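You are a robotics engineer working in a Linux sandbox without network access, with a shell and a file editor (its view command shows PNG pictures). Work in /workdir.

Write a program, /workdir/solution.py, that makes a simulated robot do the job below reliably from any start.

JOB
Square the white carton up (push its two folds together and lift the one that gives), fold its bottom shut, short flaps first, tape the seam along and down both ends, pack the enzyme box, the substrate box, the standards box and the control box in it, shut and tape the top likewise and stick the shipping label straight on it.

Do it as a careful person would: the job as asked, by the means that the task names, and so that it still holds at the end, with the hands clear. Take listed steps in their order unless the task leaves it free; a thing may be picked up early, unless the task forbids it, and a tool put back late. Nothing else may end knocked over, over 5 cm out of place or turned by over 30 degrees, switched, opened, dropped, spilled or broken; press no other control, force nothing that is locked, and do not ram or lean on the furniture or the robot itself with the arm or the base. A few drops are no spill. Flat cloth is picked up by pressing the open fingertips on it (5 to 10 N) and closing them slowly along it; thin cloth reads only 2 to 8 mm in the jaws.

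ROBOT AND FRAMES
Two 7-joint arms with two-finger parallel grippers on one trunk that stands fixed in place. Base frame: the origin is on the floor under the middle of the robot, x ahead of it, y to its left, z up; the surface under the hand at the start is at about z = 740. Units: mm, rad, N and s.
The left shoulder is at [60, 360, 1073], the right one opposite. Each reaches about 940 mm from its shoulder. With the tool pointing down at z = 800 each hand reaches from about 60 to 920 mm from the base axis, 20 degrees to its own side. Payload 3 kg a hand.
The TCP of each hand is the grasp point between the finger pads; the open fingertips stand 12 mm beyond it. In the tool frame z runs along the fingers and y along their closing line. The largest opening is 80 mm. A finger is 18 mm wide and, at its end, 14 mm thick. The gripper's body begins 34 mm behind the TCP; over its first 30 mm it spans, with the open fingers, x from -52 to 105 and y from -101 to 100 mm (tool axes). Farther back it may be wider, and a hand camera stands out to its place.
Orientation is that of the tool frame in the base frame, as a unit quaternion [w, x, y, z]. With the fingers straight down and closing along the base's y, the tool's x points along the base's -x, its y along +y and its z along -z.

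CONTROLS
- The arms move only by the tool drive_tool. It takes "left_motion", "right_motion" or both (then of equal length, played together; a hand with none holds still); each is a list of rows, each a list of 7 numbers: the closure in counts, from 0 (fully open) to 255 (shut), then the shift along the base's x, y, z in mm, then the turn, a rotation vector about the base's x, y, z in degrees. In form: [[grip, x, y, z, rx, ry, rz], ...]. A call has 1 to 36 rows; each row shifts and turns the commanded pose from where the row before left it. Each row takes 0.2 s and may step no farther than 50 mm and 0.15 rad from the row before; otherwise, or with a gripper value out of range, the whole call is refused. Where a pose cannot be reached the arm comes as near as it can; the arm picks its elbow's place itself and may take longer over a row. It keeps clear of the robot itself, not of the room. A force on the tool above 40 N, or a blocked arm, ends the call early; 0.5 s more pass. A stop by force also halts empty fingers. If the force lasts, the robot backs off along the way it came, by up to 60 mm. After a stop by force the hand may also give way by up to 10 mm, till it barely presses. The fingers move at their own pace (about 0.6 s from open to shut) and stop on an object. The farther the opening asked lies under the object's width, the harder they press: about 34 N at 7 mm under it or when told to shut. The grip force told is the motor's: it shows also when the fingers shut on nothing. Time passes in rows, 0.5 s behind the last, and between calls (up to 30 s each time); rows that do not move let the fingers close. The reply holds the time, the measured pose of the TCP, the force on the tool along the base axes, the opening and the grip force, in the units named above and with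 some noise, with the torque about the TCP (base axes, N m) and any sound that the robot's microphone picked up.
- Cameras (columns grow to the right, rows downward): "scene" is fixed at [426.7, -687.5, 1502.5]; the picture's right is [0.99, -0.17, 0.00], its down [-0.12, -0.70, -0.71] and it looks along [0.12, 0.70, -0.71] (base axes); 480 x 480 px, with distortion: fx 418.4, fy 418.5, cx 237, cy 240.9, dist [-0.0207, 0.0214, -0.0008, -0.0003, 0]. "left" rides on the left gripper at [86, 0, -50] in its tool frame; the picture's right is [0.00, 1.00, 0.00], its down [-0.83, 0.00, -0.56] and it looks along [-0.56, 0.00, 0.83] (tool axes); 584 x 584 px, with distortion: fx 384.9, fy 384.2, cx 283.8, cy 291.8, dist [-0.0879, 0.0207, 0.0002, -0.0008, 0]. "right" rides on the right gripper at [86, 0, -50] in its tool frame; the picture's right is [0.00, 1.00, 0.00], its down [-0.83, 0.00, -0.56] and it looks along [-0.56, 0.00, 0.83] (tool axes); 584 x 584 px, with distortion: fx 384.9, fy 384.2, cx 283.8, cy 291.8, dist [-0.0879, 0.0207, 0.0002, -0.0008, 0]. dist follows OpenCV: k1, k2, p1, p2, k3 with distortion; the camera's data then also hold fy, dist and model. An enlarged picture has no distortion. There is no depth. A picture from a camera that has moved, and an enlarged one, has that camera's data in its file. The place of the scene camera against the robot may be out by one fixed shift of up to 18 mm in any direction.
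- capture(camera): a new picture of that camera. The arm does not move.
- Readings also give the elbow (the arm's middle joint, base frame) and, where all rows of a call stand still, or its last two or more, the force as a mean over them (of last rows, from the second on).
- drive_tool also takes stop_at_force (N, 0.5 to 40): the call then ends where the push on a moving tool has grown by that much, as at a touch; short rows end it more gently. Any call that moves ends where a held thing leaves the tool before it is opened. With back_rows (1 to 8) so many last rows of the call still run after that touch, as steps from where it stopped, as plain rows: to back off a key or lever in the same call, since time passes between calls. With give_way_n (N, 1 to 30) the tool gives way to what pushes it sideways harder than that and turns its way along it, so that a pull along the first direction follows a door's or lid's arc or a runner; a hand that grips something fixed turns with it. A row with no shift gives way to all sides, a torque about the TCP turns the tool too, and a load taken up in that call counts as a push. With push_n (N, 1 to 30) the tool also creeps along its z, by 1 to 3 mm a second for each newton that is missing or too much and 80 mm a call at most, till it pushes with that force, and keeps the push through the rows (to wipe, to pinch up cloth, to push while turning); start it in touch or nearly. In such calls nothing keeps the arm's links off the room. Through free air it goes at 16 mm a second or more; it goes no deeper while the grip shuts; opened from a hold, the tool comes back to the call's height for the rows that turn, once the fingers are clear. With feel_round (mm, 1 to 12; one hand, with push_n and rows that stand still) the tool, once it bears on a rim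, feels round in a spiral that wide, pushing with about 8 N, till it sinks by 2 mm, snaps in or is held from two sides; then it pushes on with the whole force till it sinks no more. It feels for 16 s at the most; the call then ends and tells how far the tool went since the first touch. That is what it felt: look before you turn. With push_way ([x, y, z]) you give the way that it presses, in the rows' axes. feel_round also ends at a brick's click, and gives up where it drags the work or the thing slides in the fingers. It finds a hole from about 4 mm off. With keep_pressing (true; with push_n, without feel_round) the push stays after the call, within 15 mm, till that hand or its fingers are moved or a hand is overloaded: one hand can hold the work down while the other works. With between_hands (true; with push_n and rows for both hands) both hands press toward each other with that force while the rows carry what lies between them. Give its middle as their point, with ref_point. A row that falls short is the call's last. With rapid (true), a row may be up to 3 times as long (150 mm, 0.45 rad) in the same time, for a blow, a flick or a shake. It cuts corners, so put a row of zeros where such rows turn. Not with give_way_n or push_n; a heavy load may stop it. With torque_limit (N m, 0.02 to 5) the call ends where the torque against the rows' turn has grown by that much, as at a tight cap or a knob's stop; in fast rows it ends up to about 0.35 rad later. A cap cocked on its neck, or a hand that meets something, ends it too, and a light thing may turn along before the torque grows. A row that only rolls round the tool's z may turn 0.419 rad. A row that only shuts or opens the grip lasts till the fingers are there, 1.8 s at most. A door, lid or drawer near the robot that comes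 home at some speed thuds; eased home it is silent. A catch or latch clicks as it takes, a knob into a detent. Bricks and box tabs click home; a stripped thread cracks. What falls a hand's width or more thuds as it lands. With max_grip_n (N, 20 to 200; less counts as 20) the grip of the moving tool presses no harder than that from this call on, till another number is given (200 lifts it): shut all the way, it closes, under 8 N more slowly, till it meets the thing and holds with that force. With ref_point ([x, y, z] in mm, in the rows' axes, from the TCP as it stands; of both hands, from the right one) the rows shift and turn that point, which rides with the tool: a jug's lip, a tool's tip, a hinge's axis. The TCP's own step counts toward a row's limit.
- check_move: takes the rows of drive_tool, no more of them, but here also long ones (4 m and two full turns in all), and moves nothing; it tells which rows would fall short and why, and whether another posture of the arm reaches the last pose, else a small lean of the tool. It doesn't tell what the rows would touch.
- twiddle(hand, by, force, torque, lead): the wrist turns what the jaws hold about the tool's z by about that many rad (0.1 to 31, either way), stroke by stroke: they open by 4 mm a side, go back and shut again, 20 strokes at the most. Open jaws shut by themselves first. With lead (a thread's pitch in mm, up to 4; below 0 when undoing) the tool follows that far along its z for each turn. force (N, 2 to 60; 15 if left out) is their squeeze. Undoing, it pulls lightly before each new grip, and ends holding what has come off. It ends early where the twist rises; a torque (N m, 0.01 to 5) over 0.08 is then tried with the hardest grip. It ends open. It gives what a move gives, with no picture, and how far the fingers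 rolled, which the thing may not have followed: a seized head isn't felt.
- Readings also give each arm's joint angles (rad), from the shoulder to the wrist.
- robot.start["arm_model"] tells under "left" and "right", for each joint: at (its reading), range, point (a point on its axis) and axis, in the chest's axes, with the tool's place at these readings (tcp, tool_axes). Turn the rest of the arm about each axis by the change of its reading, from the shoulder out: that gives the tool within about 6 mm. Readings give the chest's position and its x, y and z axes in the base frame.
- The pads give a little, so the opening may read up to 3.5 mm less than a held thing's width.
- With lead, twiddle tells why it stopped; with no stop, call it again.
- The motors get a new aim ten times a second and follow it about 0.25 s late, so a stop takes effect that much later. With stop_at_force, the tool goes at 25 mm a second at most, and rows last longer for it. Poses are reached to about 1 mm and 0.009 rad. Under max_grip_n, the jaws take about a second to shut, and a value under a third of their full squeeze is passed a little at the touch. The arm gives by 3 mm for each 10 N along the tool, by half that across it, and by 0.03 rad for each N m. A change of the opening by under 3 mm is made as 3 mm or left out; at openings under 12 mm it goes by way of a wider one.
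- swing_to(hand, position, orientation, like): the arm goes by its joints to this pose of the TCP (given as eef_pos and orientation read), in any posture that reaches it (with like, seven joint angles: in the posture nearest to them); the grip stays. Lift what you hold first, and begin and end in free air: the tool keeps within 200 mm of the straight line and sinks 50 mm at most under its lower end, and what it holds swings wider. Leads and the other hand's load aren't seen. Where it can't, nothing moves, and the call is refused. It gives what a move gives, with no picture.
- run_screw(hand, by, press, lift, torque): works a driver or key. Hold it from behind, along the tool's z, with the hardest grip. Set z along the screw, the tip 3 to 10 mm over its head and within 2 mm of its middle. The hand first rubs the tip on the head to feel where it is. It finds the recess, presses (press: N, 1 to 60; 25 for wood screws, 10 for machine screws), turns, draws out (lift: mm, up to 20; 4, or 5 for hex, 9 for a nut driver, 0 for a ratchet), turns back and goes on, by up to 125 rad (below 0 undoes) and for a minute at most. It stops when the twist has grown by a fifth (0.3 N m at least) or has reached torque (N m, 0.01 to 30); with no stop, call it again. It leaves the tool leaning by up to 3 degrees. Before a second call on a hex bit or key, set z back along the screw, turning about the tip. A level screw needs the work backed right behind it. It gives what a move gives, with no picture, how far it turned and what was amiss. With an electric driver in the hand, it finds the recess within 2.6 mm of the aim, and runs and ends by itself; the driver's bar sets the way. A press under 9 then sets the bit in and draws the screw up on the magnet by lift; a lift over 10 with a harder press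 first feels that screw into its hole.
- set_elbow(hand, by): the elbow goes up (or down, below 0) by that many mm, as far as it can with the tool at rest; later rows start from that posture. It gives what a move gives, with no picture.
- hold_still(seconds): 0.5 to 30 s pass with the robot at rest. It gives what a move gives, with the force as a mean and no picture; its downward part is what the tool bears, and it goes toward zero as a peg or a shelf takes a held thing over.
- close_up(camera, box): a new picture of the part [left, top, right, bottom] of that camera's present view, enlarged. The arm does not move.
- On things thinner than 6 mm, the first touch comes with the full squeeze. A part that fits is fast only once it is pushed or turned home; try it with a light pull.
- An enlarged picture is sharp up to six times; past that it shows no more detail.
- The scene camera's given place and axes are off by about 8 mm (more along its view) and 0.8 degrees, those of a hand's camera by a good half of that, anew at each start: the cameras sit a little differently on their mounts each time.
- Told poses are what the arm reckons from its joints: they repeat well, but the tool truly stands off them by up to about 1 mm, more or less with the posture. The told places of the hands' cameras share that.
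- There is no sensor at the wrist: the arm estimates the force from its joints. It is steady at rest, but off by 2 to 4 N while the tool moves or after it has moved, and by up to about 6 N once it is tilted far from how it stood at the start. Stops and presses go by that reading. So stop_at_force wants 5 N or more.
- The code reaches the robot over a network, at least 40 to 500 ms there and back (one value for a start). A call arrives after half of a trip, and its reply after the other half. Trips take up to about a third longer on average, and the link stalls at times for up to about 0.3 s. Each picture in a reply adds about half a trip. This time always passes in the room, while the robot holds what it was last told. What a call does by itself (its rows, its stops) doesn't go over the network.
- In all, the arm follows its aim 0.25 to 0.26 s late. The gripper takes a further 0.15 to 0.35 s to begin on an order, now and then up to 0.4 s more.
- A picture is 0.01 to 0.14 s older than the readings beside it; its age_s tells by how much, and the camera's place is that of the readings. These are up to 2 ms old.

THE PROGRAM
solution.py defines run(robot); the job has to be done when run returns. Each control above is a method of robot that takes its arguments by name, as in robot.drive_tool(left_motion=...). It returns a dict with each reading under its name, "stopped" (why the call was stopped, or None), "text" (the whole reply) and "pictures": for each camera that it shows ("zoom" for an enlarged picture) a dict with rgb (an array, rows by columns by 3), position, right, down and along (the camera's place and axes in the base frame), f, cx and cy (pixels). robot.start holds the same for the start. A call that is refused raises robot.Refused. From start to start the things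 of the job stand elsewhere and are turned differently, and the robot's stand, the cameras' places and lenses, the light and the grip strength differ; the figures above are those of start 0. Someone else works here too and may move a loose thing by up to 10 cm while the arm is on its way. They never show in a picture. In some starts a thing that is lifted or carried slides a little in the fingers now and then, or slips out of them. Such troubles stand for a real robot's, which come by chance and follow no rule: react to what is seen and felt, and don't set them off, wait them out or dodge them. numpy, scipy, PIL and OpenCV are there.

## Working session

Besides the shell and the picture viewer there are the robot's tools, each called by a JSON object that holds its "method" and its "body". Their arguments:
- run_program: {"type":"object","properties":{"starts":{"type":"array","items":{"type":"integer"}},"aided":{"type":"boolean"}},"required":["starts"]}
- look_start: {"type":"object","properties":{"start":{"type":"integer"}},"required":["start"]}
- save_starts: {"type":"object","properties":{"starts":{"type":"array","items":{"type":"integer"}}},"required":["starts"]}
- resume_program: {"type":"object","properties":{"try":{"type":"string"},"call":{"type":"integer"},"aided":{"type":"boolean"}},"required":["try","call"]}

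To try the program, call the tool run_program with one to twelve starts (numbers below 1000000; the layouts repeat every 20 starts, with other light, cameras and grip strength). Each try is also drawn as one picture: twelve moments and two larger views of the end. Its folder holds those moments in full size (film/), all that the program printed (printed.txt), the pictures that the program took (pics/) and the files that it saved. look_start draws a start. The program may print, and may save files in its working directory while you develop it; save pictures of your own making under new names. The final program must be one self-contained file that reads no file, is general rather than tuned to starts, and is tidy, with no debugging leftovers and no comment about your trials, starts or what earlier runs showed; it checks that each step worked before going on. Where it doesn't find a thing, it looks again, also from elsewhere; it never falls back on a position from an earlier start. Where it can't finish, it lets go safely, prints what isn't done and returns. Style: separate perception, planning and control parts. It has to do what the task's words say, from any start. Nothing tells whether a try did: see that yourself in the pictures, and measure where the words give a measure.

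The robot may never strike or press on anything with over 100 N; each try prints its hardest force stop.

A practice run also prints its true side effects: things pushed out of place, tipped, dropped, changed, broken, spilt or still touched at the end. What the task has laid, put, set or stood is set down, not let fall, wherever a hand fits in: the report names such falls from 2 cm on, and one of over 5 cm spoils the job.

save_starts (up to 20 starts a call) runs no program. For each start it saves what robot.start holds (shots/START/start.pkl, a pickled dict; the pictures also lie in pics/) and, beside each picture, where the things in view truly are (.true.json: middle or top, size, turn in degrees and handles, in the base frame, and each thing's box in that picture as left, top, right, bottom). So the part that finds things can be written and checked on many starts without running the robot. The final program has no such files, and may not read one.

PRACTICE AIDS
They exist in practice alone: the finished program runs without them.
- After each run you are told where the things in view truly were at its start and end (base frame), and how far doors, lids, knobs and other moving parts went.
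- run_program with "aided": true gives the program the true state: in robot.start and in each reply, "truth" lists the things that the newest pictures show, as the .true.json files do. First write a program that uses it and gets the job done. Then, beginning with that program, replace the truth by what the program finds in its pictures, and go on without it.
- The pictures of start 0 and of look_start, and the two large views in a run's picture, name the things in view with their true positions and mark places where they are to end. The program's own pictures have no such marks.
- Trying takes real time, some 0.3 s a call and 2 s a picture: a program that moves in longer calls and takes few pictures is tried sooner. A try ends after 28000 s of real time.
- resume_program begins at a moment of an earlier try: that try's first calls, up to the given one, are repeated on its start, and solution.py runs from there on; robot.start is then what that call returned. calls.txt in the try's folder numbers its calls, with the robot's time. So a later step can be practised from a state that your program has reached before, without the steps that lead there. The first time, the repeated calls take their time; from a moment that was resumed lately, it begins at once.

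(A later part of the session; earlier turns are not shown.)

```bash
cd /workdir && sed -n 431,820p src/job.py
```

```text
            arms.set_opening("right", grasp.opening)
            raise Trouble("the tape gun isn't in the fingers")
        self.gun_slip = np.zeros(2)
        self.note("gripped")
        arms.move_one("right", *gun_raising_path(self.gun, self.workplace.gun))
        self.note("raised")

    def put_gun_back(self):
        """Lays it where it first lay."""
        arms, home = self.arms, self.workplace.gun
        above, *path, lying = gun_raising_path(home, home)[::-1]
        arms.move_one("right", Pose(vec(*above.p[:2], max(arms.aim["right"].p[2], above.p[2])), above.R),
                      step=30, exact=False)
        arms.reach(right=above)
        try:
            arms.move_one("right", *path, step=10, turn=4.5)
            arms.set_down("right", lying, 25, turn=2)
        finally:
            self.note("laid")
            self.gun, self.gun_slip = home, None
            arms.set_opening("right", 60)

    def roll(self, *stations, **options):
        """Leads the roller through stations of (along, up, lean, twist), turning about it."""
        path = []
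        for station in stations:
            station = np.pad(vec(station), (0, 4 - len(station)))
            count = int(abs(station[2] - self.station[2]) / 3) + 2
            path += [taping_pose(self.carton, self.gun_slip, *s) for s in np.linspace(self.station, station, count)[1:]]
            self.station = station
        self.arms.move_one("right", *path, **options)

    def bear_on(self, station_at, normal, force):
        """Goes deeper by the millimetre till the roller presses with this force; returns how deep."""
        unloaded = self.arms.force("right")
        for depth in range(1, 20):
            self.roll(station_at(depth))
            if (self.arms.force("right") - unloaded) @ normal > force:
                return depth
        raise Trouble("the roller doesn't meet the carton")

    def hold_flaps_down(self):
        arms, path = self.arms, holding_down_path(self.carton)
        arms.reach(left=shifted(path[0], 45 * Z))
        unloaded = arms.force("left")
        arms.move_one("left", *path, step=10)
        self.note("touching")
        arms.press_down("left", 15, unloaded)
        self.note(f"held {arms.aim['left'].p[2]-path[-1].p[2]:.1f}")
        view = self.look(right=carton_view_poses(self.carton.lid(up=-20))["right"])
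        with suppress(NotSeen):
            self.carton = self.carton.towards(find_carton(view, replace(self.carton, left=90, right=90)))

    def aim_roller(self):
        """Shows the roller to the left camera behind the far edge and brings it in line with the seam."""
        arms, carton = self.arms, self.carton
        self.station = vec(155, 24, 0, 0)
        behind = taping_pose(carton, self.gun_slip, *self.station)
        arms.move_one("right", Pose(vec(behind.p[0] - 60, arms.aim["right"].p[1], behind.p[2] + 30)), step=30, exact=False)
        for tolerance in (4, 4, 6, 8):
            arms.reach(right=taping_pose(carton, self.gun_slip, *self.station))
            offset = roller_offset(self.view("left"), carton.lid(155, 0, 24), carton.across)
            if abs(offset).max() < tolerance:
                return
            self.gun_slip += offset
        raise Trouble("the roller doesn't come in line with the seam")

    def check_rips(self, least):
        """The tape is heard to rip off the roll for each length that is laid."""
        if self.arms.sounds.count("rip") < least:
            raise Trouble("the tape doesn't stick")

    def tape_far_end(self):
        """Up the far wall. The handle yields in the pads, so the hand keeps closing in."""
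        self.arms.sounds = ""
        self.roll((142, -TAIL), step=20)
        self.note("free")
        self.roll((124, -TAIL), (118, -4), step=3)
        self.note("up")
        self.check_rips(2)
        self.roll((118, 17), step=3)
        self.note("edge")

    def tape_along(self, unstrained):
        """Along the seam, the left hand moving out of the way once the tape holds the flaps."""
        arms, carton = self.arms, self.carton
        start = 118 - 3.2 * gun_twist(arms.width("right") - unstrained)
        self.roll((start, 17, -10), step=4, turn=3)
        up = 16 - self.bear_on(lambda depth: (start, 16 - depth, -10), Z, 7.5)
        self.note(f"top {up}")
        self.roll((45, up - 0.5, -10), step=8)
        self.note("top")
        self.check_rips(5)
        arms.shift("left", 30 * Z, step=5)
        arms.shift("left", 10 * Z + 230 * carton.across, step=25, exact=False)
        self.roll((-113, up - 0.5, -8), (-113, up - 0.5, -8), (-119, up + 7, -8), step=8)
        self.note("end")

    def tape_near_end(self, unstrained):
        """Over the edge with the handle upright, down the wall with it level, and tilted to cut."""
        arms, carton = self.arms, self.carton
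        self.roll((-130, 15, 5), (-139, 9, 25), (-142, 6, 80), step=4, turn=3)
        arms.take_aim_from_readings("right")
        astride_tape = press_pose(carton.lid(60), -carton.along, 0, 80)
        arms.move_one("left", shifted(astride_tape, 30 * Z + 230 * carton.across), exact=False)
        arms.reach(left=shifted(astride_tape, 20 * Z))
        arms.move_one("left", shifted(astride_tape, -6 * Z), step=4)
        twist = gun_twist(arms.width("right") - unstrained)
        self.roll((-140, -9, 80, twist), step=4)
        self.note("round")
        wall = self.bear_on(lambda depth: (depth - 139, -9, 80, twist), -carton.along, 6) - 139
        self.note(f"wall {wall}")
        self.roll((wall + 1.5, -TAIL, 80, twist), step=3)
        self.note("near wall")
        twist = gun_twist(arms.width("right") - unstrained)
        self.roll((wall - 2, -TAIL, 50, twist), turn=3)
        arms.sounds = ""
        for lean in range(44, 28, -3):
            self.roll(*[(wall - 2, -TAIL, lean, twist)] * 2, turn=1.5)
            if "snap" in arms.sounds:
                break
        self.note(f"cut {lean}")
        self.roll((-175, -TAIL, 40), step=8)

    def seam_is_taped(self):
        carton = self.carton
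        if min(carton.left, carton.right) < 70 or min(tape_cover(self.look(**end_view_poses(carton)), carton)) < 0.85:
            return False
        self.carton = replace(carton, left=90, right=90)
        return True

    def tape_seam(self):
        arms = self.arms
        if self.retrying:
            taped = self.seam_is_taped()
            arms.rest(*HANDS)
            self.ready_gun()
            if taped:
                return
        self.hold_flaps_down()
        self.take_gun()
        unstrained = arms.width("right")
        self.aim_roller()
        self.tape_far_end()
        self.tape_along(unstrained)
        self.tape_near_end(unstrained)
        arms.shift("left", 20 * Z, step=5)
        arms.shift("left", 40 * Z + 200 * self.carton.across, exact=False)
        self.roll((-175, 60, 30), step=30, exact=False)
        self.put_gun_back()
        if not self.gun_lies_ready():
            raise Trouble("the tape gun doesn't lie in its place")
        self.locate_carton(left=90, right=90)
        if not self.seam_is_taped():
            raise Trouble("the tape doesn't cover the seam and both ends")

    def turn_over(self):
        arms, carton, goal = self.arms, self.carton, self.workplace.standing
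        if carton.rim == RIM_UPRIGHT:
            return
        start, end = carton.at(up=109), goal.at(up=80)
        high = (start + end) / 2 * (1, 1, 0) + (TABLE_Z + 185) * Z

        def both(middle, roll, gap):
            turn = (goal.yaw - carton.yaw) * roll / 180
            return [squeezing_pose(carton, side, middle, roll, gap, turn) for side in (1, -1)]

        left, right = both(start + 150 * Z, 0, 70)
        arms.rest(*HANDS)
        arms.reach(left=left, right=right)
        arms.move_both([both(start, 0, 25)], step=25)
        arms.move_both([both(start, 0, -3.5)], step=3)
        self.note("squeeze")
        way = np.transpose([start + 30 * Z, high, high, end + 25 * Z])
        try:
            arms.move_both([both(vec([np.interp(roll, (0, 40, 130, 180), part) for part in way]), roll, -3.5)
                            for roll in range(0, 181, 6)], step=15)
        except Trouble:
            arms.move_both([both(high, 90, -3.5), both(high, 0, -3.5), both(start, 0, -3.5)], step=15, exact=False)
            raise
        self.carton = Carton(goal.x, goal.y, goal.yaw, RIM_UPRIGHT)
        with suppress(Trouble):
            arms.move_both([both(end - 0.5 * Z, 180, -3.5)] * 3, step=4)
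        arms.move_both([both(end, 180, 10)], step=4)
        arms.move_both([both(end + 30 * Z, 180, 60)]
                       + [both(end + 220 * Z, roll, 120) for roll in (180, 120, 60, 0)], exact=False)
        self.locate_carton()

    # ---- packing ----

    def reach_over_carton(self, pose):
        """Above a pose in the carton, with the elbow up so that the forearm will clear the flaps."""
        self.arms.reach(left=pose._replace(p=vec(*pose.p[:2], TABLE_Z + 255)))
        self.arms.raise_left_elbow()
        self.note("above")

    def put_in(self, name):
        arms, carton, box = self.arms, self.carton, self.ready_box(name)
        berth = free_berth(carton, name, box.size, self.packed.values())
        grasp, goal = packing_grasp(box, berth), packing_pose(carton, box.size, berth)
        entry = shifted(goal, 35 * Z + (5, -6)[berth.row] * carton.along)
        off_edge = grasp.p - 70 * box.leftwards
        arms.reach(left=shifted(grasp, 150 * Z))
        with self.holding_box(name, grasp):
            arms.move_one("left", Pose(grasp.p + 6 * Z), Pose(off_edge + 20 * Z), step=12)
            arms.move_one("left", Pose(off_edge + 200 * Z), step=25)
            self.reach_over_carton(entry)
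            arms.move_one("left", shifted(entry, 25 * Z), step=15)
            arms.move_one("left", entry, shifted(goal, 22 * Z), step=5, gentle=True)
            arms.set_down("left", goal, 14)
        self.note(f"down {tuple(vars(berth).values())}")
        arms.set_opening("left", box.size[1] + (24, 12)[berth.row])
        arms.move_one("left", entry, step=8)
        arms.shift("left", 180 * Z, step=25)

    def lies_inside(self, name):
        self.locate_carton()
        self.arms.rest("right")
        views = [view for pose in inside_view_poses(self.carton) for view in self.look(left=pose)]
        try:
            self.packed[name] = find_box(views, name, self.carton.holds, 5)
        except NotSeen:
            return False
        self.boxes.pop(name, None)
        return True

    def pack(self, name):
        arms = self.arms
        if not (self.retrying and self.lies_inside(name)):
            arms.rest(*HANDS)
            self.put_in(name)
            if not self.lies_inside(name):
                raise Trouble(f"the {name} box isn't in the carton")
        for _ in range(3):
            path = nudging_path(self.carton, name, self.packed[name])
            if path:
                self.reach_over_carton(path[0])
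                arms.move_one("left", path[0], step=15)
                arms.move_one("left", *path, step=6, turn=4, gentle=True)
                arms.shift("left", 180 * Z, step=25)
                self.lies_inside(name)

    # ---- labelling ----

    def turn_for_label(self):
        arms, carton = self.arms, self.carton
        goal = replace(self.workplace.standing, yaw=LabelGrip.suited_to(self.label).carton_yaw)
        if carton.near(goal, 60, 15):
            return
        left, right = turning_poses(carton, 40)
        arms.rest(*HANDS)
        arms.move_both([(shifted(left, vec(0, 120, 100)), shifted(right, vec(0, -120, 100)))], exact=False)
        arms.reach(left=left, right=right)
        way = [carton.towards(goal, share) for share in np.linspace(0, 1, 25)]
        arms.move_both([turning_poses(carton, 5)], step=10)
        arms.move_both([turning_poses(carton, -4)], step=1.5)
        self.note("turning")
        arms.move_both([turning_poses(place, -4) for place in way] + [turning_poses(way[-1], up) for up in (-4, 20)], step=8)
        if not self.locate_carton(way[-1]).near(goal, 60, 15):
            raise Trouble("the carton didn't turn along")

    def pinch_label(self):
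        """The label's end sticks to the pad that bends it up, so the hand backs off as it closes."""
        arms, label = self.arms, self.locate_label()
        grip = replace(LabelGrip.suited_to(label), side=1 if self.carton.yaw > 40 else -1)
        start, *closing = grip.pinching_path(label)
        arms.move_one("right", Pose(vec(520, -420, TABLE_Z + 260), DOWN, start.opening), exact=False)
        arms.reach(right=shifted(start, 100 * Z))
        arms.move_one("right", shifted(start, 25 * Z - 8 * label.along), shifted(start, -8 * label.along), start, step=10)
        self.note("at label")
        self.label_grip = grip
        with suppress(Trouble):
            arms.move_one("right", *(pose for pose in closing for _ in range(2)))
        self.note("closing")
        arms.set_opening("right", 0)
        self.note("pinched")

    def peel_label(self):
        arms = self.arms
        if not self.label_grip:
            self.pinch_label()
            arms.shift("right", 35 * Z - 8 * self.label.along, step=3)
            arms.shift("right", 110 * Z + 30 * self.label.along, step=10, exact=False)
            self.note("peeled")
        else:
            arms.travel(right=shifted(self.label_grip.pinching_path(self.label)[-1], 145 * Z + 22 * self.label.along))
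        if label_lies_at([self.view("right")], self.label):
            self.label_grip = None
            raise Trouble("the label is still on the feeder")

    def stick_label(self):
        arms, carton, grip = self.arms, self.carton, self.label_grip
        arms.move_one("right", Pose(vec(580, arms.aim["right"].p[1] + 100, TABLE_Z + 300)),
                      grip.over(carton, -20, 170, 30), exact=False)
        arms.reach(right=grip.over(carton, -20, 100, 30))
        arms.wait(1)
        self.note("over")
        arms.move_one("right", *(grip.over(carton, *numbers) for numbers in ((-22, 84, 30), (-28, 76, 35), (-34, 63, 42))),
                      step=3, turn=2)
        self.note("draped")

        def press(along, up):
            return grip.pressing_pose(carton, along, up)

        arms.reach(left=shifted(press(90, 150), 100 * Y))
        arms.reach(left=press(75, 45))
        arms.move_one("left", press(47, 15), press(47, 4), step=4)
        # From here on the label sticks to the carton, so it has to be let go even after a stop.
        with suppress(Trouble):
            arms.move_both([(press(47, -3), grip.over(carton, -31, 58, 42))] * 3, step=3)
        self.note("pinned")
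        with suppress(Trouble):
            arms.set_opening("right", 16)
        arms.shift("right", -45 * carton.along, step=3)
        self.note("off")
        arms.shift("right", vec(0, -150, 100), exact=False)
        for along in (28, 10, -10, -28, -47):
            arms.shift("left", 18 * Z)
            arms.move_one("left", press(along, 15), press(along, -3), Pose(), step=5)
        self.note("pressed")
        arms.rest(*HANDS)
        arms.travel(**carton_view_poses(carton.lid()))
        if print_cover([self.view(hand) for hand in HANDS], carton, LABEL_ACROSS) < 0.05:
            raise Trouble("the label isn't on the carton")

    # ---- the whole ----

    def withdraw(self):
        """Puts the gun down and takes the hands clear: first out from under any flap, then up."""
        arms = self.arms
        arms.wait(0.5)
        arms.take_aim_from_readings(*HANDS)
        if self.gun_slip is not None and arms.still_holds("right"):
            arms.move_one("right", Pose(vec(*arms.aim["right"].p[:2], self.carton.lid(up=250)[2])), step=15, exact=False)
            self.put_gun_back()
        self.gun_slip = None
        for hand in HANDS:
            pose = arms.aim[hand]
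            if self.carton and not self.carton.holds(pose.p) and level_distance(pose.p, self.carton.at()) < 220:
                arms.back_off(hand)
        arms.rest(*HANDS)

    def attempt(self, step):
        """Does a step; after a Trouble it looks how things stand and begins again."""
        for tried in range(TRIES):
            self.retrying = tried > 0
            try:
                if self.retrying:
                    self.withdraw()
                    if self.carton:
                        self.locate_carton()
                    elif self.tube:
                        self.locate_tube()
                step()
                return True
            except (Trouble, ValueError, cv2.error) as trouble:
                print(f"Trouble: {trouble}.")
        return False

    def steps(self):
        def closing(face, near_angle):
            return [(f"fold the short flaps of the {face}", partial(self.fold_short_flaps, near_angle)),
                    (f"fold the long flaps of the {face}", self.fold_long_flaps),
                    (f"tape the {face}", self.tape_seam)]

        return [("find the things", self.survey), ("line the boxes up", self.park_boxes),
                ("bring the flat carton to hand", self.place_flat), ("square it up", self.square_up),
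                ("stand it bottom up", self.stand_bottom_up), ("spread the bottom's flaps", self.spread_long_flaps),
                *closing("bottom", 155),
                ("turn the carton over", self.turn_over), ("spread the top's flaps", self.spread_long_flaps),
                ("open the near flap", self.open_near_flap),
                *((f"pack the {name} box", partial(self.pack, name)) for name in BOX_SIZES),
                *closing("top", 124),
                ("turn the carton for the label", self.turn_for_label), ("peel the label off", self.peel_label),
                ("stick the label on", self.stick_label)]


def run(robot):
    job = Job(robot)
    steps = job.steps()
    while steps and job.attempt(steps[0][1]):
        del steps[0]
    with suppress(Trouble):
        job.withdraw()
    print("Not done: " + "; ".join(name for name, _ in steps) if steps else "The job is done.")
```

```bash
cd /workdir && cat src/see.py
```

```text
# ======================================================================================
# Perception
# ======================================================================================

COLOURS = {"enzyme": (0, 16, 0.2), "substrate": (49, 11, 0.26), "standards": (214, 25, 0.2),
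           "control": (128, 32, 0.16), "gun": (214, 25, 0.24), "tape": (30, 11, 0.26)}    # hue, spread, saturation
MAP_STEP = 4
MAP = np.moveaxis(np.mgrid[120:1150:MAP_STEP, -820:860:MAP_STEP, 0:1], 0, -1)[:, :, 0] + TABLE_Z * Z
SEARCHES = ((18, 6, 3), (128, 36, 8))    # distance, angle and step: near the guess, then widely
DIRECTIONS = 12     # edges are sorted into so many directions


class View:
    """A hand camera's picture, freed of its colour cast. `mount` corrects the camera's told
    place: a shift and a turn in its own axes."""

    def __init__(self, picture, mount):
        self.picture = picture
        told = vec([picture["right"], picture["down"], picture["along"]]).T
        self.eye = vec(picture["position"]) + told @ mount[:3]
        self.axes = told @ Rotation.from_rotvec(mount[3:], degrees=True).as_matrix()
        self.focal = vec(picture["f"], picture.get("fy", picture["f"]))
        self.centre = vec(picture["cx"], picture["cy"])
        self.distortion = vec(picture.get("dist", np.zeros(5)))

    def remounted(self, mount):
        return View(self.picture, mount)

    def project(self, points):
        own = (points - self.eye) @ self.axes
        x, y = np.moveaxis(own[..., :2] / np.maximum(own[..., 2:], 1), -1, 0)
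        k1, k2, p1, p2, _ = self.distortion
        r2 = np.minimum(x * x + y * y, 2)
        radial = 1 + k1 * r2 + k2 * r2 * r2 + 2 * np.clip(p1 * y + p2 * x, -0.02, 0.02)
        return np.stack([x * radial + p2 * r2, y * radial + p1 * r2], -1) * self.focal + self.centre

    def own_rays(self, pixels):
        matrix = vec([[self.focal[0], 0, self.centre[0]], [0, self.focal[1], self.centre[1]], Z])
        flat = cv2.undistortPoints(vec(pixels).reshape(-1, 1, 2), matrix, self.distortion)[:, 0]
        return unit(np.column_stack([flat, np.ones(len(flat))]))

    def level_points(self, pixels, up):
        """Where the pixels' rays come down to this height over the table."""
        rays = self.own_rays(pixels) @ self.axes.T
        return self.eye + rays * (TABLE_Z + up - self.eye[2]) / np.minimum(rays[:, 2:], -1e-3)

    def shows(self, points):
        return sample(self.unhidden, self.project(points)) > 0

    @cached_property
    def unhidden(self):
        """The pixels that are clear of the picture's border and of the hand's open fingers."""
        mask = np.pad(np.ones(np.subtract(self.picture["rgb"].shape[:2], 8), np.uint8), 4)
        tool = frame(self.axes[:, 2], self.axes[:, 0]) @ rot(Y, CAMERA_TILT)
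        for side in (1, -1):
            finger = (CORNERS * (12, 15, 28) + (0, 51 * side, -14) - CAMERA_IN_TOOL) @ tool.T + self.eye
            cv2.fillConvexPoly(mask, cv2.convexHull(self.project(finger).astype(np.int32)), 0)
        return mask

    @cached_property
    def rgb(self):
        rgb = cv2.GaussianBlur(self.picture["rgb"].astype(np.float32), (0, 0), 0.7)
        plain = rgb[(rgb.min(2) > 0.6 * rgb.max(2)) & (rgb.min(2) > 0.7 * np.median(rgb)) & (rgb.max(2) < 245)]
        return rgb / np.median(plain / plain.mean(1, keepdims=True), axis=0)

    def coloured(self, thing):
        hue, spread, saturation = COLOURS[thing]
        hsv = cv2.cvtColor(self.rgb, cv2.COLOR_RGB2HSV)
        strong = hsv[..., 1] * hsv[..., 2] > saturation * (hsv[..., 2] + 25)
        return (strong & (abs(wrap(hsv[..., 0] - hue)) < spread)).astype(np.uint8)

    def patches(self, thing):
        """The pixels of each patch that has this thing's colour."""
        _, numbers, stats, _ = cv2.connectedComponentsWithStats(self.coloured(thing))
        return [np.argwhere(numbers == i)[:, ::-1] for i in np.flatnonzero(stats[:, 4] > 30) if i]

    @cached_property
    def shade(self):
        return np.log(self.rgb + 25)

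    @cached_property
    def edge_distances(self):
        """For each direction, how far each pixel is from an edge that runs that way."""
        slopes = [cv2.Sobel(cv2.GaussianBlur(self.shade.mean(2), (0, 0), 1.0), -1, *order) for order in ((1, 0), (0, 1))]
        edges = cv2.Canny(*((1000 * slope).astype(np.int16) for slope in slopes), 70, 160, L2gradient=True) > 0
        across = np.degrees(np.arctan2(slopes[1], slopes[0]))
        others = [~(edges & (abs(wrap(across - 180 * i / DIRECTIONS, 180)) < 16)) for i in range(DIRECTIONS)]
        return np.stack([cv2.distanceTransform(other.astype(np.uint8), cv2.DIST_L2, 3) for other in others], -1)


def sample(image, pixels, *layer):
    """The image at the nearest pixels, or at its border for those outside."""
    at = np.clip(np.rint(pixels).astype(int), 0, np.subtract(image.shape[1::-1], 1))
    return image[(at[..., 1], at[..., 0], *layer)]


def varied(thing, names, numbers):
    return replace(thing, **dict(zip(names, map(float, numbers))))


def adjust(thing, names, misfit, scale):
    """Changes the named numbers of a thing till its misfit is least, outliers aside."""
    start = vec([getattr(thing, name) for name in names])
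    result = optimize.least_squares(lambda change: np.r_[misfit(varied(thing, names, start + change)), 0.02 * change],
                                    0 * start, loss="cauchy", f_scale=scale, x_scale=5.0, ftol=1e-4)
    return varied(thing, names, start + result.x)


# ---- the cameras' mounts ----

def ray_misses(views, rays):
    """The angle by which pairs of rays from two views miss each other, and how far off they meet."""
    a, b, base = rays[0] @ views[0].axes.T, rays[1] @ views[1].axes.T, views[1].eye - views[0].eye
    normal = np.cross(a, b)
    square = (normal ** 2).sum(1) + 1e-12
    ranges = vec([(np.cross(base, ray) * normal).sum(1) / square for ray in (b, a)])
    return normal @ base / np.sqrt(square) / np.hypot(*ranges), ranges.min(0)


def fit_mounts(views_by_hand):
    """How the cameras really sit on the hands: the mounts at which views of the same details agree."""
    sift, details = cv2.SIFT_create(3000, contrastThreshold=0.012), []
    for hand, views in enumerate(views_by_hand):
        for view in views:
            grey = cv2.cvtColor(view.picture["rgb"], cv2.COLOR_RGB2GRAY)
            points, looks = sift.detectAndCompute(grey, view.unhidden)
            details.append((hand, view, view.own_rays([point.pt for point in points]), np.sqrt(looks)))
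    pairs = []
    for pair in itertools.combinations(details, 2):
        hands, views, rays, looks = zip(*pair)
        rays = vec([(rays[0][best.queryIdx], rays[1][best.trainIdx])
                    for best, next_best in cv2.BFMatcher().knnMatch(*looks, k=2)
                    if best.distance < 0.85 * next_best.distance]).reshape(-1, 2, 3).swapaxes(0, 1)
        miss, distance = ray_misses(views, rays)
        pairs.append((hands, views, rays[:, (abs(miss) < 0.04) & (distance > 200) & (distance < 4000)]))

    def misfit(numbers):
        mounts = numbers.reshape(2, 6)
        misses = [400 * ray_misses([view.remounted(mounts[hand]) for hand, view in zip(hands, views)], rays)[0]
                  for hands, views, rays in pairs]
        return np.concatenate([*misses, *(mounts / (12, 12, 12, 1.2, 1.2, 1.2))])

    numbers = np.zeros(12)
    for scale in (3, 1, 0.4):
        numbers = optimize.least_squares(misfit, numbers, loss="cauchy", f_scale=scale).x
    return dict(zip(HANDS, numbers.reshape(2, 6)))


# ---- searching the whole table ----

def best_match(views, up, layers_of, template, yaws, allowed):
    """Where a template of weighted points best fits what the views show at this height."""
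    points = MAP + up * Z
    seen = [view.shows(points)[..., None] for view in views]
    layers = sum(layers_of(view, view.project(points)) * s for view, s in zip(views, seen)) / (sum(seen) + 1)
    best, reach = (-np.inf, None), int(np.linalg.norm(template(0)[0], axis=1).max() / MAP_STEP) + 1
    for yaw in yaws:
        offsets, weights = template(yaw)
        kernel = np.zeros((2 * reach + 1, 2 * reach + 1, layers.shape[2]))
        np.add.at(kernel, tuple(np.rint(offsets[:, :2] / MAP_STEP).astype(int).T + reach), weights / len(weights))
        score = allowed(MAP) * sum(cv2.filter2D(layers[..., i], -1, kernel[..., i], borderType=cv2.BORDER_CONSTANT)
                                   for i in range(layers.shape[2]))
        if score.max() > best[0]:
            best = score.max(), Place(*MAP.reshape(-1, 3)[score.argmax(), :2], yaw)
    STAT['match'] = best[0]
    return best[1]


def match_outline(views, corners, up, yaws, allowed):
    """Where a level outline lies that has its bright side on the left."""
    def slopes(view, pixels):
        slope = np.stack(np.gradient(cv2.GaussianBlur(sample(view.shade, pixels).mean(2), (0, 0), 1.0)), -1)
        return slope / (np.linalg.norm(slope, axis=2, keepdims=True) + 0.04)

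    corners = np.pad(vec(corners), ((0, 0), (0, 1)))
    points, normals = vec([(point, np.cross(Z, unit(b - a))) for a, b in zip(corners, corners[1:])
                           for point in np.linspace(a, b, int(level_distance(a, b) / 2))]).swapaxes(0, 1)
    return best_match(views, up, slopes, lambda yaw: (points @ rot(Z, yaw).T, (normals @ rot(Z, yaw).T)[:, :2]),
                      yaws, allowed)


def rectangle(x0, x1, y0, y1):
    return [(x0, y0), (x1, y0), (x1, y1), (x0, y1), (x0, y0)]


def find_table(views):
    """The table's edges and the foot of the leaflet that stands on it."""
    corner = match_outline(views, [(400, 0), (0, 0), (0, -TABLE_WIDTH), (400, -TABLE_WIDTH)], 0, [0],
                           lambda points: (points[..., 0] < 600) & (points[..., 1] > 300))
    middle = corner.at(480, -TABLE_WIDTH / 2)
    foot = match_outline(views, [(0, 210), (0, -210)], 2, range(-20, 21, 2),
                         lambda points: (abs(points - middle) < (110, 120, 1)).all(-1))
    return Table(corner.x, corner.y, foot)


# ---- fitting slabs to edges ----

def slab(origin, axes, *spans):
    """A cuboid as its three half edges and its middle, in columns."""
    axes, spans = np.transpose(axes), vec(spans)
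    return np.column_stack([axes * np.ptp(spans, axis=1) / 2, origin + axes @ spans.mean(1)])


class Outline:
    """Points on those edges of a thing's slabs that a view shows."""

    def __init__(self, view, slabs):
        inverse = np.linalg.inv(slabs[:, :, :3])
        eyes = np.einsum("sij,sj->si", inverse, view.eye - slabs[:, :, 3])
        marks = []
        for index, axis, a, b in itertools.product(range(len(slabs)), range(3), (1, -1), (1, -1)):
            sizes = 2 * np.linalg.norm(slabs[index, :, :3], axis=0)
            faces_shown = int(a * eyes[index, axis - 2] > 1) + int(b * eyes[index, axis - 1] > 1)
            if faces_shown == 1 or faces_shown == 2 and sizes.min() > 10:
                marks += [(index, axis, *(t, a, b, t, a, b)[3 - axis:6 - axis], 1)
                          for t in np.linspace(-1, 1, 6 + int(sizes[axis] / 9))[1:-1]]
        marks = vec(marks)
        self.view, self.index, self.own = view, marks[:, 0].astype(int), marks[:, 2:]
        points = self.points(slabs)
        ways = np.einsum("sij,pj->psi", inverse, points - view.eye) + 1e-9
        entry, exit_ = np.sort([(-1 - eyes) / ways, (1 - eyes) / ways], axis=0)
        hidden = (entry.max(2) < np.minimum(exit_.min(2) - 1e-4, 0.99)).any(1)
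        run = view.project(points + unit(slabs[self.index, :, marks[:, 1].astype(int)])) - view.project(points)
        keep = ~hidden & view.shows(points)
        self.index, self.own, self.normals = self.index[keep], self.own[keep], unit(run[keep, ::-1] * (1, -1))

    def points(self, slabs):
        return np.einsum("pij,pj->pi", slabs[self.index], self.own)

    def nearness(self, points, reach):
        """From 1 for points that fall on an edge of their direction to 0 at `reach` pixels from one."""
        direction = np.rint(heading(self.normals.T) * DIRECTIONS / 180).astype(int) % DIRECTIONS
        return np.maximum(1 - (sample(self.view.edge_distances, self.view.project(points), direction) / reach) ** 2, 0)

    def snap(self, slabs, reach):
        """The edge pixels nearby across the outline, and how far each can be trusted."""
        pixels, steps = self.view.project(self.points(slabs)), np.arange(-reach - 1, reach + 1.1, 0.25)
        grid = pixels[:, None] + self.normals[:, None] * steps[:, None]
        aside = self.normals[:, None, ::-1] * (1, -1)
        profile = np.mean([cv2.remap(self.view.shade, (grid + t * aside).astype(np.float32), None, cv2.INTER_CUBIC,
                                     borderMode=cv2.BORDER_REPLICATE) for t in (-3, -1, 1, 3)], axis=0)
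        contrast, steps = np.linalg.norm(profile[:, 8:] - profile[:, :-8], axis=2), steps[4:-4]
        peaks = (contrast == ndimage.maximum_filter1d(contrast, 9, mode="constant", cval=0)) & (abs(steps) < reach)
        trust = peaks * contrast ** 2 / (contrast ** 2 + 0.2 ** 2)
        best = (trust * (1 - 0.6 * (steps / reach) ** 2)).argmax(1)
        return pixels + self.normals * steps[best, None], trust[np.arange(len(best)), best]


def outlines(views, slabs):
    found = [outline for outline in (Outline(view, slabs) for view in views) if len(outline.index) > 5]
    if not found:
        raise NotSeen("it is out of view")
    return found


def edge_support(views, slabs, reach=3.0):
    """The share of the outlines that lies on edges."""
    return np.concatenate([o.nearness(o.points(slabs), reach) for o in outlines(views, slabs)]).mean()


def search_place(views, slabs_of, thing, distance, angle, step):
    """The place within this distance and angle at which the thing's outline best meets edges."""
    slabs = slabs_of(thing)
    shifts = vec(list(itertools.product(*[np.arange(-distance, distance + 1, step)] * 2, [0])))
    shown, best = outlines(views, slabs), (-1, None)
    for turn in np.linspace(-angle, angle, 2 * (angle // 3) + 1):
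        score = sum(o.nearness((o.points(slabs) - thing.at()) @ rot(Z, turn).T + thing.at() + shifts[:, None],
                               step + 2).sum(1) for o in shown)
        if score.max() > best[0]:
            best = score.max(), (*(thing.at() + shifts[score.argmax()])[:2], thing.yaw + turn)
    return varied(thing, PLACE, best[1])


def search_angle(views, slabs_of, thing, name, angles):
    """The best of these angles for a part that turns."""
    def merit(angle):
        slabs = slabs_of(varied(thing, [name], [angle]))
        return (sum((o.nearness(o.points(slabs), 5) - 0.4).sum() for o in outlines(views, slabs))
                - 0.03 * abs(angle - getattr(thing, name)))

    return varied(thing, [name], [max(angles, key=merit)])


def fit_edges(views, slabs_of, thing, names):
    for reach in (8, 5, 3, 3):
        slabs = slabs_of(thing)
        found = [(outline, *outline.snap(slabs, reach)) for outline in outlines(views, slabs)]

        def misfit(candidate):
            moved = slabs_of(candidate)
            return np.concatenate([((o.view.project(o.points(moved)) - pixels) * o.normals).sum(1) * trust
                                   for o, pixels, trust in found])

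        thing = adjust(thing, names, misfit, reach / 4)
    return thing


def first_supported(views, slabs_of, candidates, least, name):
    for thing in candidates:
        STAT['support'] = edge_support(views, slabs_of(thing)); STAT['last'] = thing
        if edge_support(views, slabs_of(thing)) > least:
            return thing
    raise NotSeen(f"the {name} isn't to be seen")


def tube_slabs(tube):
    slant, half = tube.wall_direction(tube.corner), WALL / 2 + FLAP
    level, rising = (tube.along, tube.across, Z), (tube.along, slant, np.cross(slant, tube.along))
    return vec([slab(tube.at(), level, (-half, half), (-120, 120), (0, CARD)),
                slab(tube.at(up=CARD) + 170 * slant, level, (-half, half), (-120, 120), (0, CARD)),
                *(slab(tube.at(0, 120 * side, CARD), rising, (CARD - half, half - CARD), (0, 170), (0, CARD * side))
                  for side in (1, -1))])


def find_tube(views, guess):
    def candidates():
        starts = [(guess, limits) for limits in SEARCHES]
        starts += [(replace(guess, corner=corner), (128, 12, 8)) for corner in (30, 2, 15, 45, 60, 75, 90)]
        for start, limits in starts:
            tube = search_place(views, tube_slabs, start, *limits)
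            if tube.flat:
                yield fit_edges(views, tube_slabs, tube, PLACE)
            tube = search_angle(views, tube_slabs, tube, "corner", range(2, 135, 2))
            sheared = [Tube(*tube.at(0, -3 * by)[:2], tube.yaw, tube.corner + by) for by in (-3, 0, 3)]
            yield max((fit_edges(views, tube_slabs, shape, (*PLACE, "corner")) for shape in sheared),
                      key=lambda fit: edge_support(views, tube_slabs(fit)))

    return first_supported(views, tube_slabs, candidates(), 0.58, "carton")


def search_tube(views, table):
    place = match_outline(views, rectangle(-135, 135, -290, 120), 12, range(-60, 61, 2), table.holds)
    return find_tube(views, Tube(place.x, place.y, place.yaw))


def carton_slabs(carton):
    across, slabs, half = rot(Z, carton.skew) @ carton.across, [], (-CARD / 2, CARD / 2)
    sides = [(across * HALF_WIDTH, carton.along, 120, 120, carton.rim, (carton.left, carton.right)),
             (carton.along * HALF_LENGTH, -across, 85, 82, carton.rim - CARD, (carton.far_flap, carton.near_flap))]
    for offset, run, wall, flap, rim, angles in sides:
        for side, angle in zip((1, -1), angles):
            foot, out = carton.at() + offset * side, np.cross(Z, run) * side
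            slabs += [slab(foot, (run, Z, out), (-wall, wall), (0, rim), half),
                      slab(foot + rim * Z, (run, *flap_axes(out, angle)), (-flap, flap), (0, FLAP), half)]
    return vec(slabs)


def find_carton(views, guess):
    """The standing carton and the angles of those flaps that are free to move and can be seen."""
    longs = {} if guess.shut else {"left": 90, "right": 90}
    shorts = {"near_flap": 102, "far_flap": 102}

    def candidates():
        for limits in SEARCHES:
            carton, flaps = search_place(views, carton_slabs, guess, *limits), []
            for name, most in (longs | shorts).items():
                if name in longs or min(carton.left, carton.right) < 35:
                    carton = search_angle(views, carton_slabs, carton, name, range(-70, most + 1, 4))
                    flaps.append(name)
            yield fit_edges(views, carton_slabs, carton, (*PLACE, *flaps, *["skew"] * (len(views) > 1)))

    return first_supported(views, carton_slabs, candidates(), 0.5, "carton")


def label_slabs(label):
    return slab(label.at(up=FEEDER_HEIGHT), (label.along, label.across, Z), vec(-1, 1) * LABEL_LENGTH / 2,
                vec(-1, 1) * LABEL_WIDTH / 2, (0, 0.1))[None]


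def find_label(views, allowed):
    outline = rectangle(-LABEL_LENGTH / 2, LABEL_LENGTH / 2, -LABEL_WIDTH / 2, LABEL_WIDTH / 2)
    label = match_outline(views, outline, FEEDER_HEIGHT, range(-75, 76, 5), allowed)
    return first_supported(views, label_slabs, [fit_edges(views, label_slabs, label, PLACE)], 0.6, "label")


def label_lies_at(views, label):
    with suppress(NotSeen):
        STAT['support'] = edge_support(views, label_slabs(label), 6)
        return edge_support(views, label_slabs(label), 6) > 0.7
    return False


# ---- fitting coloured things to their patches ----

COMPASS = circle(0 * X, 1)[:, :2].T


def extents(pixels):
    """How far the pixels reach in each direction."""
    return (pixels @ COMPASS).max(0)


def find_box(views, name, allowed, floor=0.0):
    """The box within the allowed area, however it lies."""
    patches = []
    for view in views:
        for pixels in view.patches(name):
            points = view.level_points(pixels, floor + 25)
            inside = allowed(points)
            if inside.sum() > 30 and inside.mean() > 0.02:
                middle = points[inside].mean(0)
                patches.append((inside.sum() * np.sum((middle - view.eye) ** 2), middle, view, pixels[inside]))
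    if not patches:
        raise NotSeen(f"the {name} box isn't to be seen")
    groups = [[p for p in patches if level_distance(p[1], patch[1]) < 60] for patch in patches]
    group = max(groups, key=lambda members: sum(np.sqrt(p[0]) for p in members))
    middle = np.average([p[1] for p in group], 0, [p[0] for p in group])
    views = list(dict.fromkeys(p[2] for p in sorted(group, key=lambda p: -len(p[3]))))[:3]

    def slabs_of(box):
        return slab(box.at(up=floor), (box.along, box.across, Z), *((-1, 1), (-1, 1), (0, 2)) * vec([box.size]).T / 2)[None]

    def merit(box):
        corners = box.to_base((CORNERS + Z) * box.size / 2 + floor * Z)
        outside = [np.maximum(extents(pixels) - extents(view.project(corners)), 0).mean() for _, _, view, pixels in group]
        return (edge_support(views, slabs_of(box)) + 0.08 * (box.size == BOX_SIZES[name])
                - min(0.1 * np.average(outside, weights=[p[0] for p in group]), 0.3))

    length, width, height = BOX_SIZES[name]
    rough = [search_place(views, slabs_of, Box(*middle[:2], yaw, size), 33, 5, 3) for yaw in range(0, 180, 15)
             for size in ((length, width, height), (length, height, width), (height, width, length))]
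    fine = [fit_edges(views, slabs_of, box, PLACE) for box in sorted(rough, key=merit)[-8:]]
    STAT['box'] = [round(max([merit(b) for b in fine if b.size[2]==h]+[0]), 2) for h in (height, width, length)]
    return first_supported(views, slabs_of, [max(fine, key=merit)], 0.5, f"{name} box")


def gun_parts(rest):
    """Two parts that show from above, each as its outer points and its colour."""
    if rest == "hub":
        return (np.minimum(GUN_HANDLE, (-38, 99, 99)), "gun"), (GUN_ROLL_RIMS[GUN_ROLL_RIMS[:, 1] > 20], "tape")
    return (GUN_HANDLE, "gun"), ((GUN_HUB, "gun") if rest == "plate" else (GUN_TAPE, "tape"))


def match_gun(views, allowed, rest):
    """Roughly, from the blue of its handle and hub and the colour of its tape."""
    blue, tape = np.linspace((-148, -18, 31), (-40, -18, 31), 60), circle(GUN_ROLL - 25 * Z, 46)
    if rest == "plate":
        blue = np.vstack([blue, circle(GUN_ROLL, 25)])
    marks, weights = np.vstack([blue, tape]), np.repeat(np.eye(2), (len(blue), len(tape)), axis=0)

    def colours(view, pixels):
        return sample(np.dstack([view.coloured("gun"), view.coloured("tape")]), pixels)

    place = best_match(views, 48, colours, lambda yaw: (Gun(0, 0, yaw, rest).to_base(marks) * (1, 1, 0), weights),
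                       range(-180, 180, 4), allowed)
    return Gun(place.x, place.y, place.yaw, rest)


def fit_gun(views, gun):
    """Makes the gun's parts reach as far in the views as the patches of their colours do."""
    def expected(view, part, candidate):
        return extents(np.clip(view.project(candidate.to_base(part)), 0, view.unhidden.shape[::-1]))

    for reach, scale in ((70, 8), (30, 4), (15, 1.5)):
        shapes = []
        for view, (part, colour) in itertools.product(views, gun_parts(gun.rest)):
            patches = [extents(patch) for patch in view.patches(colour)]
            misses = [abs(patch - expected(view, part, gun)).mean() for patch in patches]
            if min(misses, default=reach) < reach and view.shows(gun.to_base(part)).mean() > 0.4:
                shapes.append((view, part, patches[np.argmin(misses)]))
        if shapes:
            gun = adjust(gun, PLACE, lambda candidate: np.concatenate(
                [expected(view, part, candidate) - patch for view, part, patch in shapes]), scale)
    return gun


def gun_agreement(views, gun):
    """How well the colours round the gun agree with those that it would have: 1 at best."""
    common = either = np.zeros(2)
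    for view in views:
        drawn = np.zeros_like(view.unhidden)
        parts = [(GUN_HANDLE, 1), (GUN_TAPE if gun.on_edge else GUN_ROLL_RIMS, 2), (GUN_ROLLER_RIMS, 2)]
        from_hub_side = (view.eye - gun.to_base(GUN_ROLL)) @ rot(Z, gun.yaw) @ gun.tilt @ Z > 0
        parts += [(GUN_HUB, 1)] if from_hub_side else [(GUN_HUB - 50 * Z, 1), (GUN_PLATE, 0)]
        for part, number in parts + [(GUN_HANDLE, 1)] * (gun.rest == "tape"):
            cv2.fillConvexPoly(drawn, cv2.convexHull(view.project(gun.to_base(part)).astype(np.int32)), number)
        near = (cv2.dilate(drawn, np.ones((25, 25))) > 0) & (view.unhidden > 0)
        expected, seen = drawn[near] == [[1], [2]], vec([view.coloured(colour)[near] for colour in ("gun", "tape")]) > 0
        common, either = common + (expected & seen).sum(1), either + (expected | seen).sum(1)
    return (common / (either + 1)).mean()


def find_gun(views, allowed):
    """The tape gun, whichever way up."""
    for rests, least in ((["plate"], 0.7), (GUN_RESTS, 0.5)):
        guns = [fit_gun(views, match_gun(views, allowed, rest)) for rest in rests]
        STAT['box'] = {g.rest: round(gun_agreement(views, g), 2) for g in guns}
        gun = max(guns, key=partial(gun_agreement, views))
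        if gun_agreement(views, gun) > least:
            return replace(gun, yaw=wrap(gun.yaw))
    raise NotSeen("the tape gun isn't to be seen")


def roller_offset(view, roller, across):
    """How far to the left of and above its expected place the gun's roller is; nought if it isn't seen."""
    grid = np.moveaxis(np.mgrid[-70:71, -45:36], 0, -1)
    tape = sample(view.coloured("tape"), view.project(roller + grid @ vec(across, Z))).astype(np.float32)
    # Its lower half, with a margin beside and under it that has another colour.
    inside = np.pad(np.ones((49, 15), np.float32), ((7, 7), (6, 0)))
    score = cv2.matchTemplate(tape, inside / inside.sum() - (1 - inside) / (1 - inside).sum(), cv2.TM_CCORR)
    STAT['support'] = score.max()
    return (grid[np.unravel_index(score.argmax(), score.shape)] + (31, 18)) * (score.max() > 0.5)


# ---- checking the work ----

def tape_cover(views, carton):
    """The share that tape covers of the seam, and of its line down the far and the near wall.
    Glare may hide its colour in one view, so any view that faces it counts."""
    downs = np.linspace(-10, -42, 17)
    lines = [(Z, [carton.lid(along) for along in np.linspace(-112, 112, 57)])]
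    lines += [(end * carton.along, [carton.lid(end * 124, 0, up) for up in downs]) for end in (1, -1)]
    shares = []
    for normal, points in lines:
        band = vec(points)[:, None] + np.outer((-8, 0, 8), carton.across)
        shares.append(np.any([sample(view.coloured("tape"), view.project(band))
                              for view in views if (view.eye - points[0]) @ normal > 0], axis=0).mean())
    return shares


def print_cover(views, carton, across):
    """The share of black print in the place on the lid that is meant for the label."""
    points = vec([carton.lid(u, across + v) for u in range(-52, 53, 2) for v in range(-14, 33, 2)])
    greys = [sample(view.rgb, view.project(points)).max(1) for view in views]
    return max((grey < 0.75 * np.percentile(grey, 80)).mean() for grey in greys)
STAT={}
```

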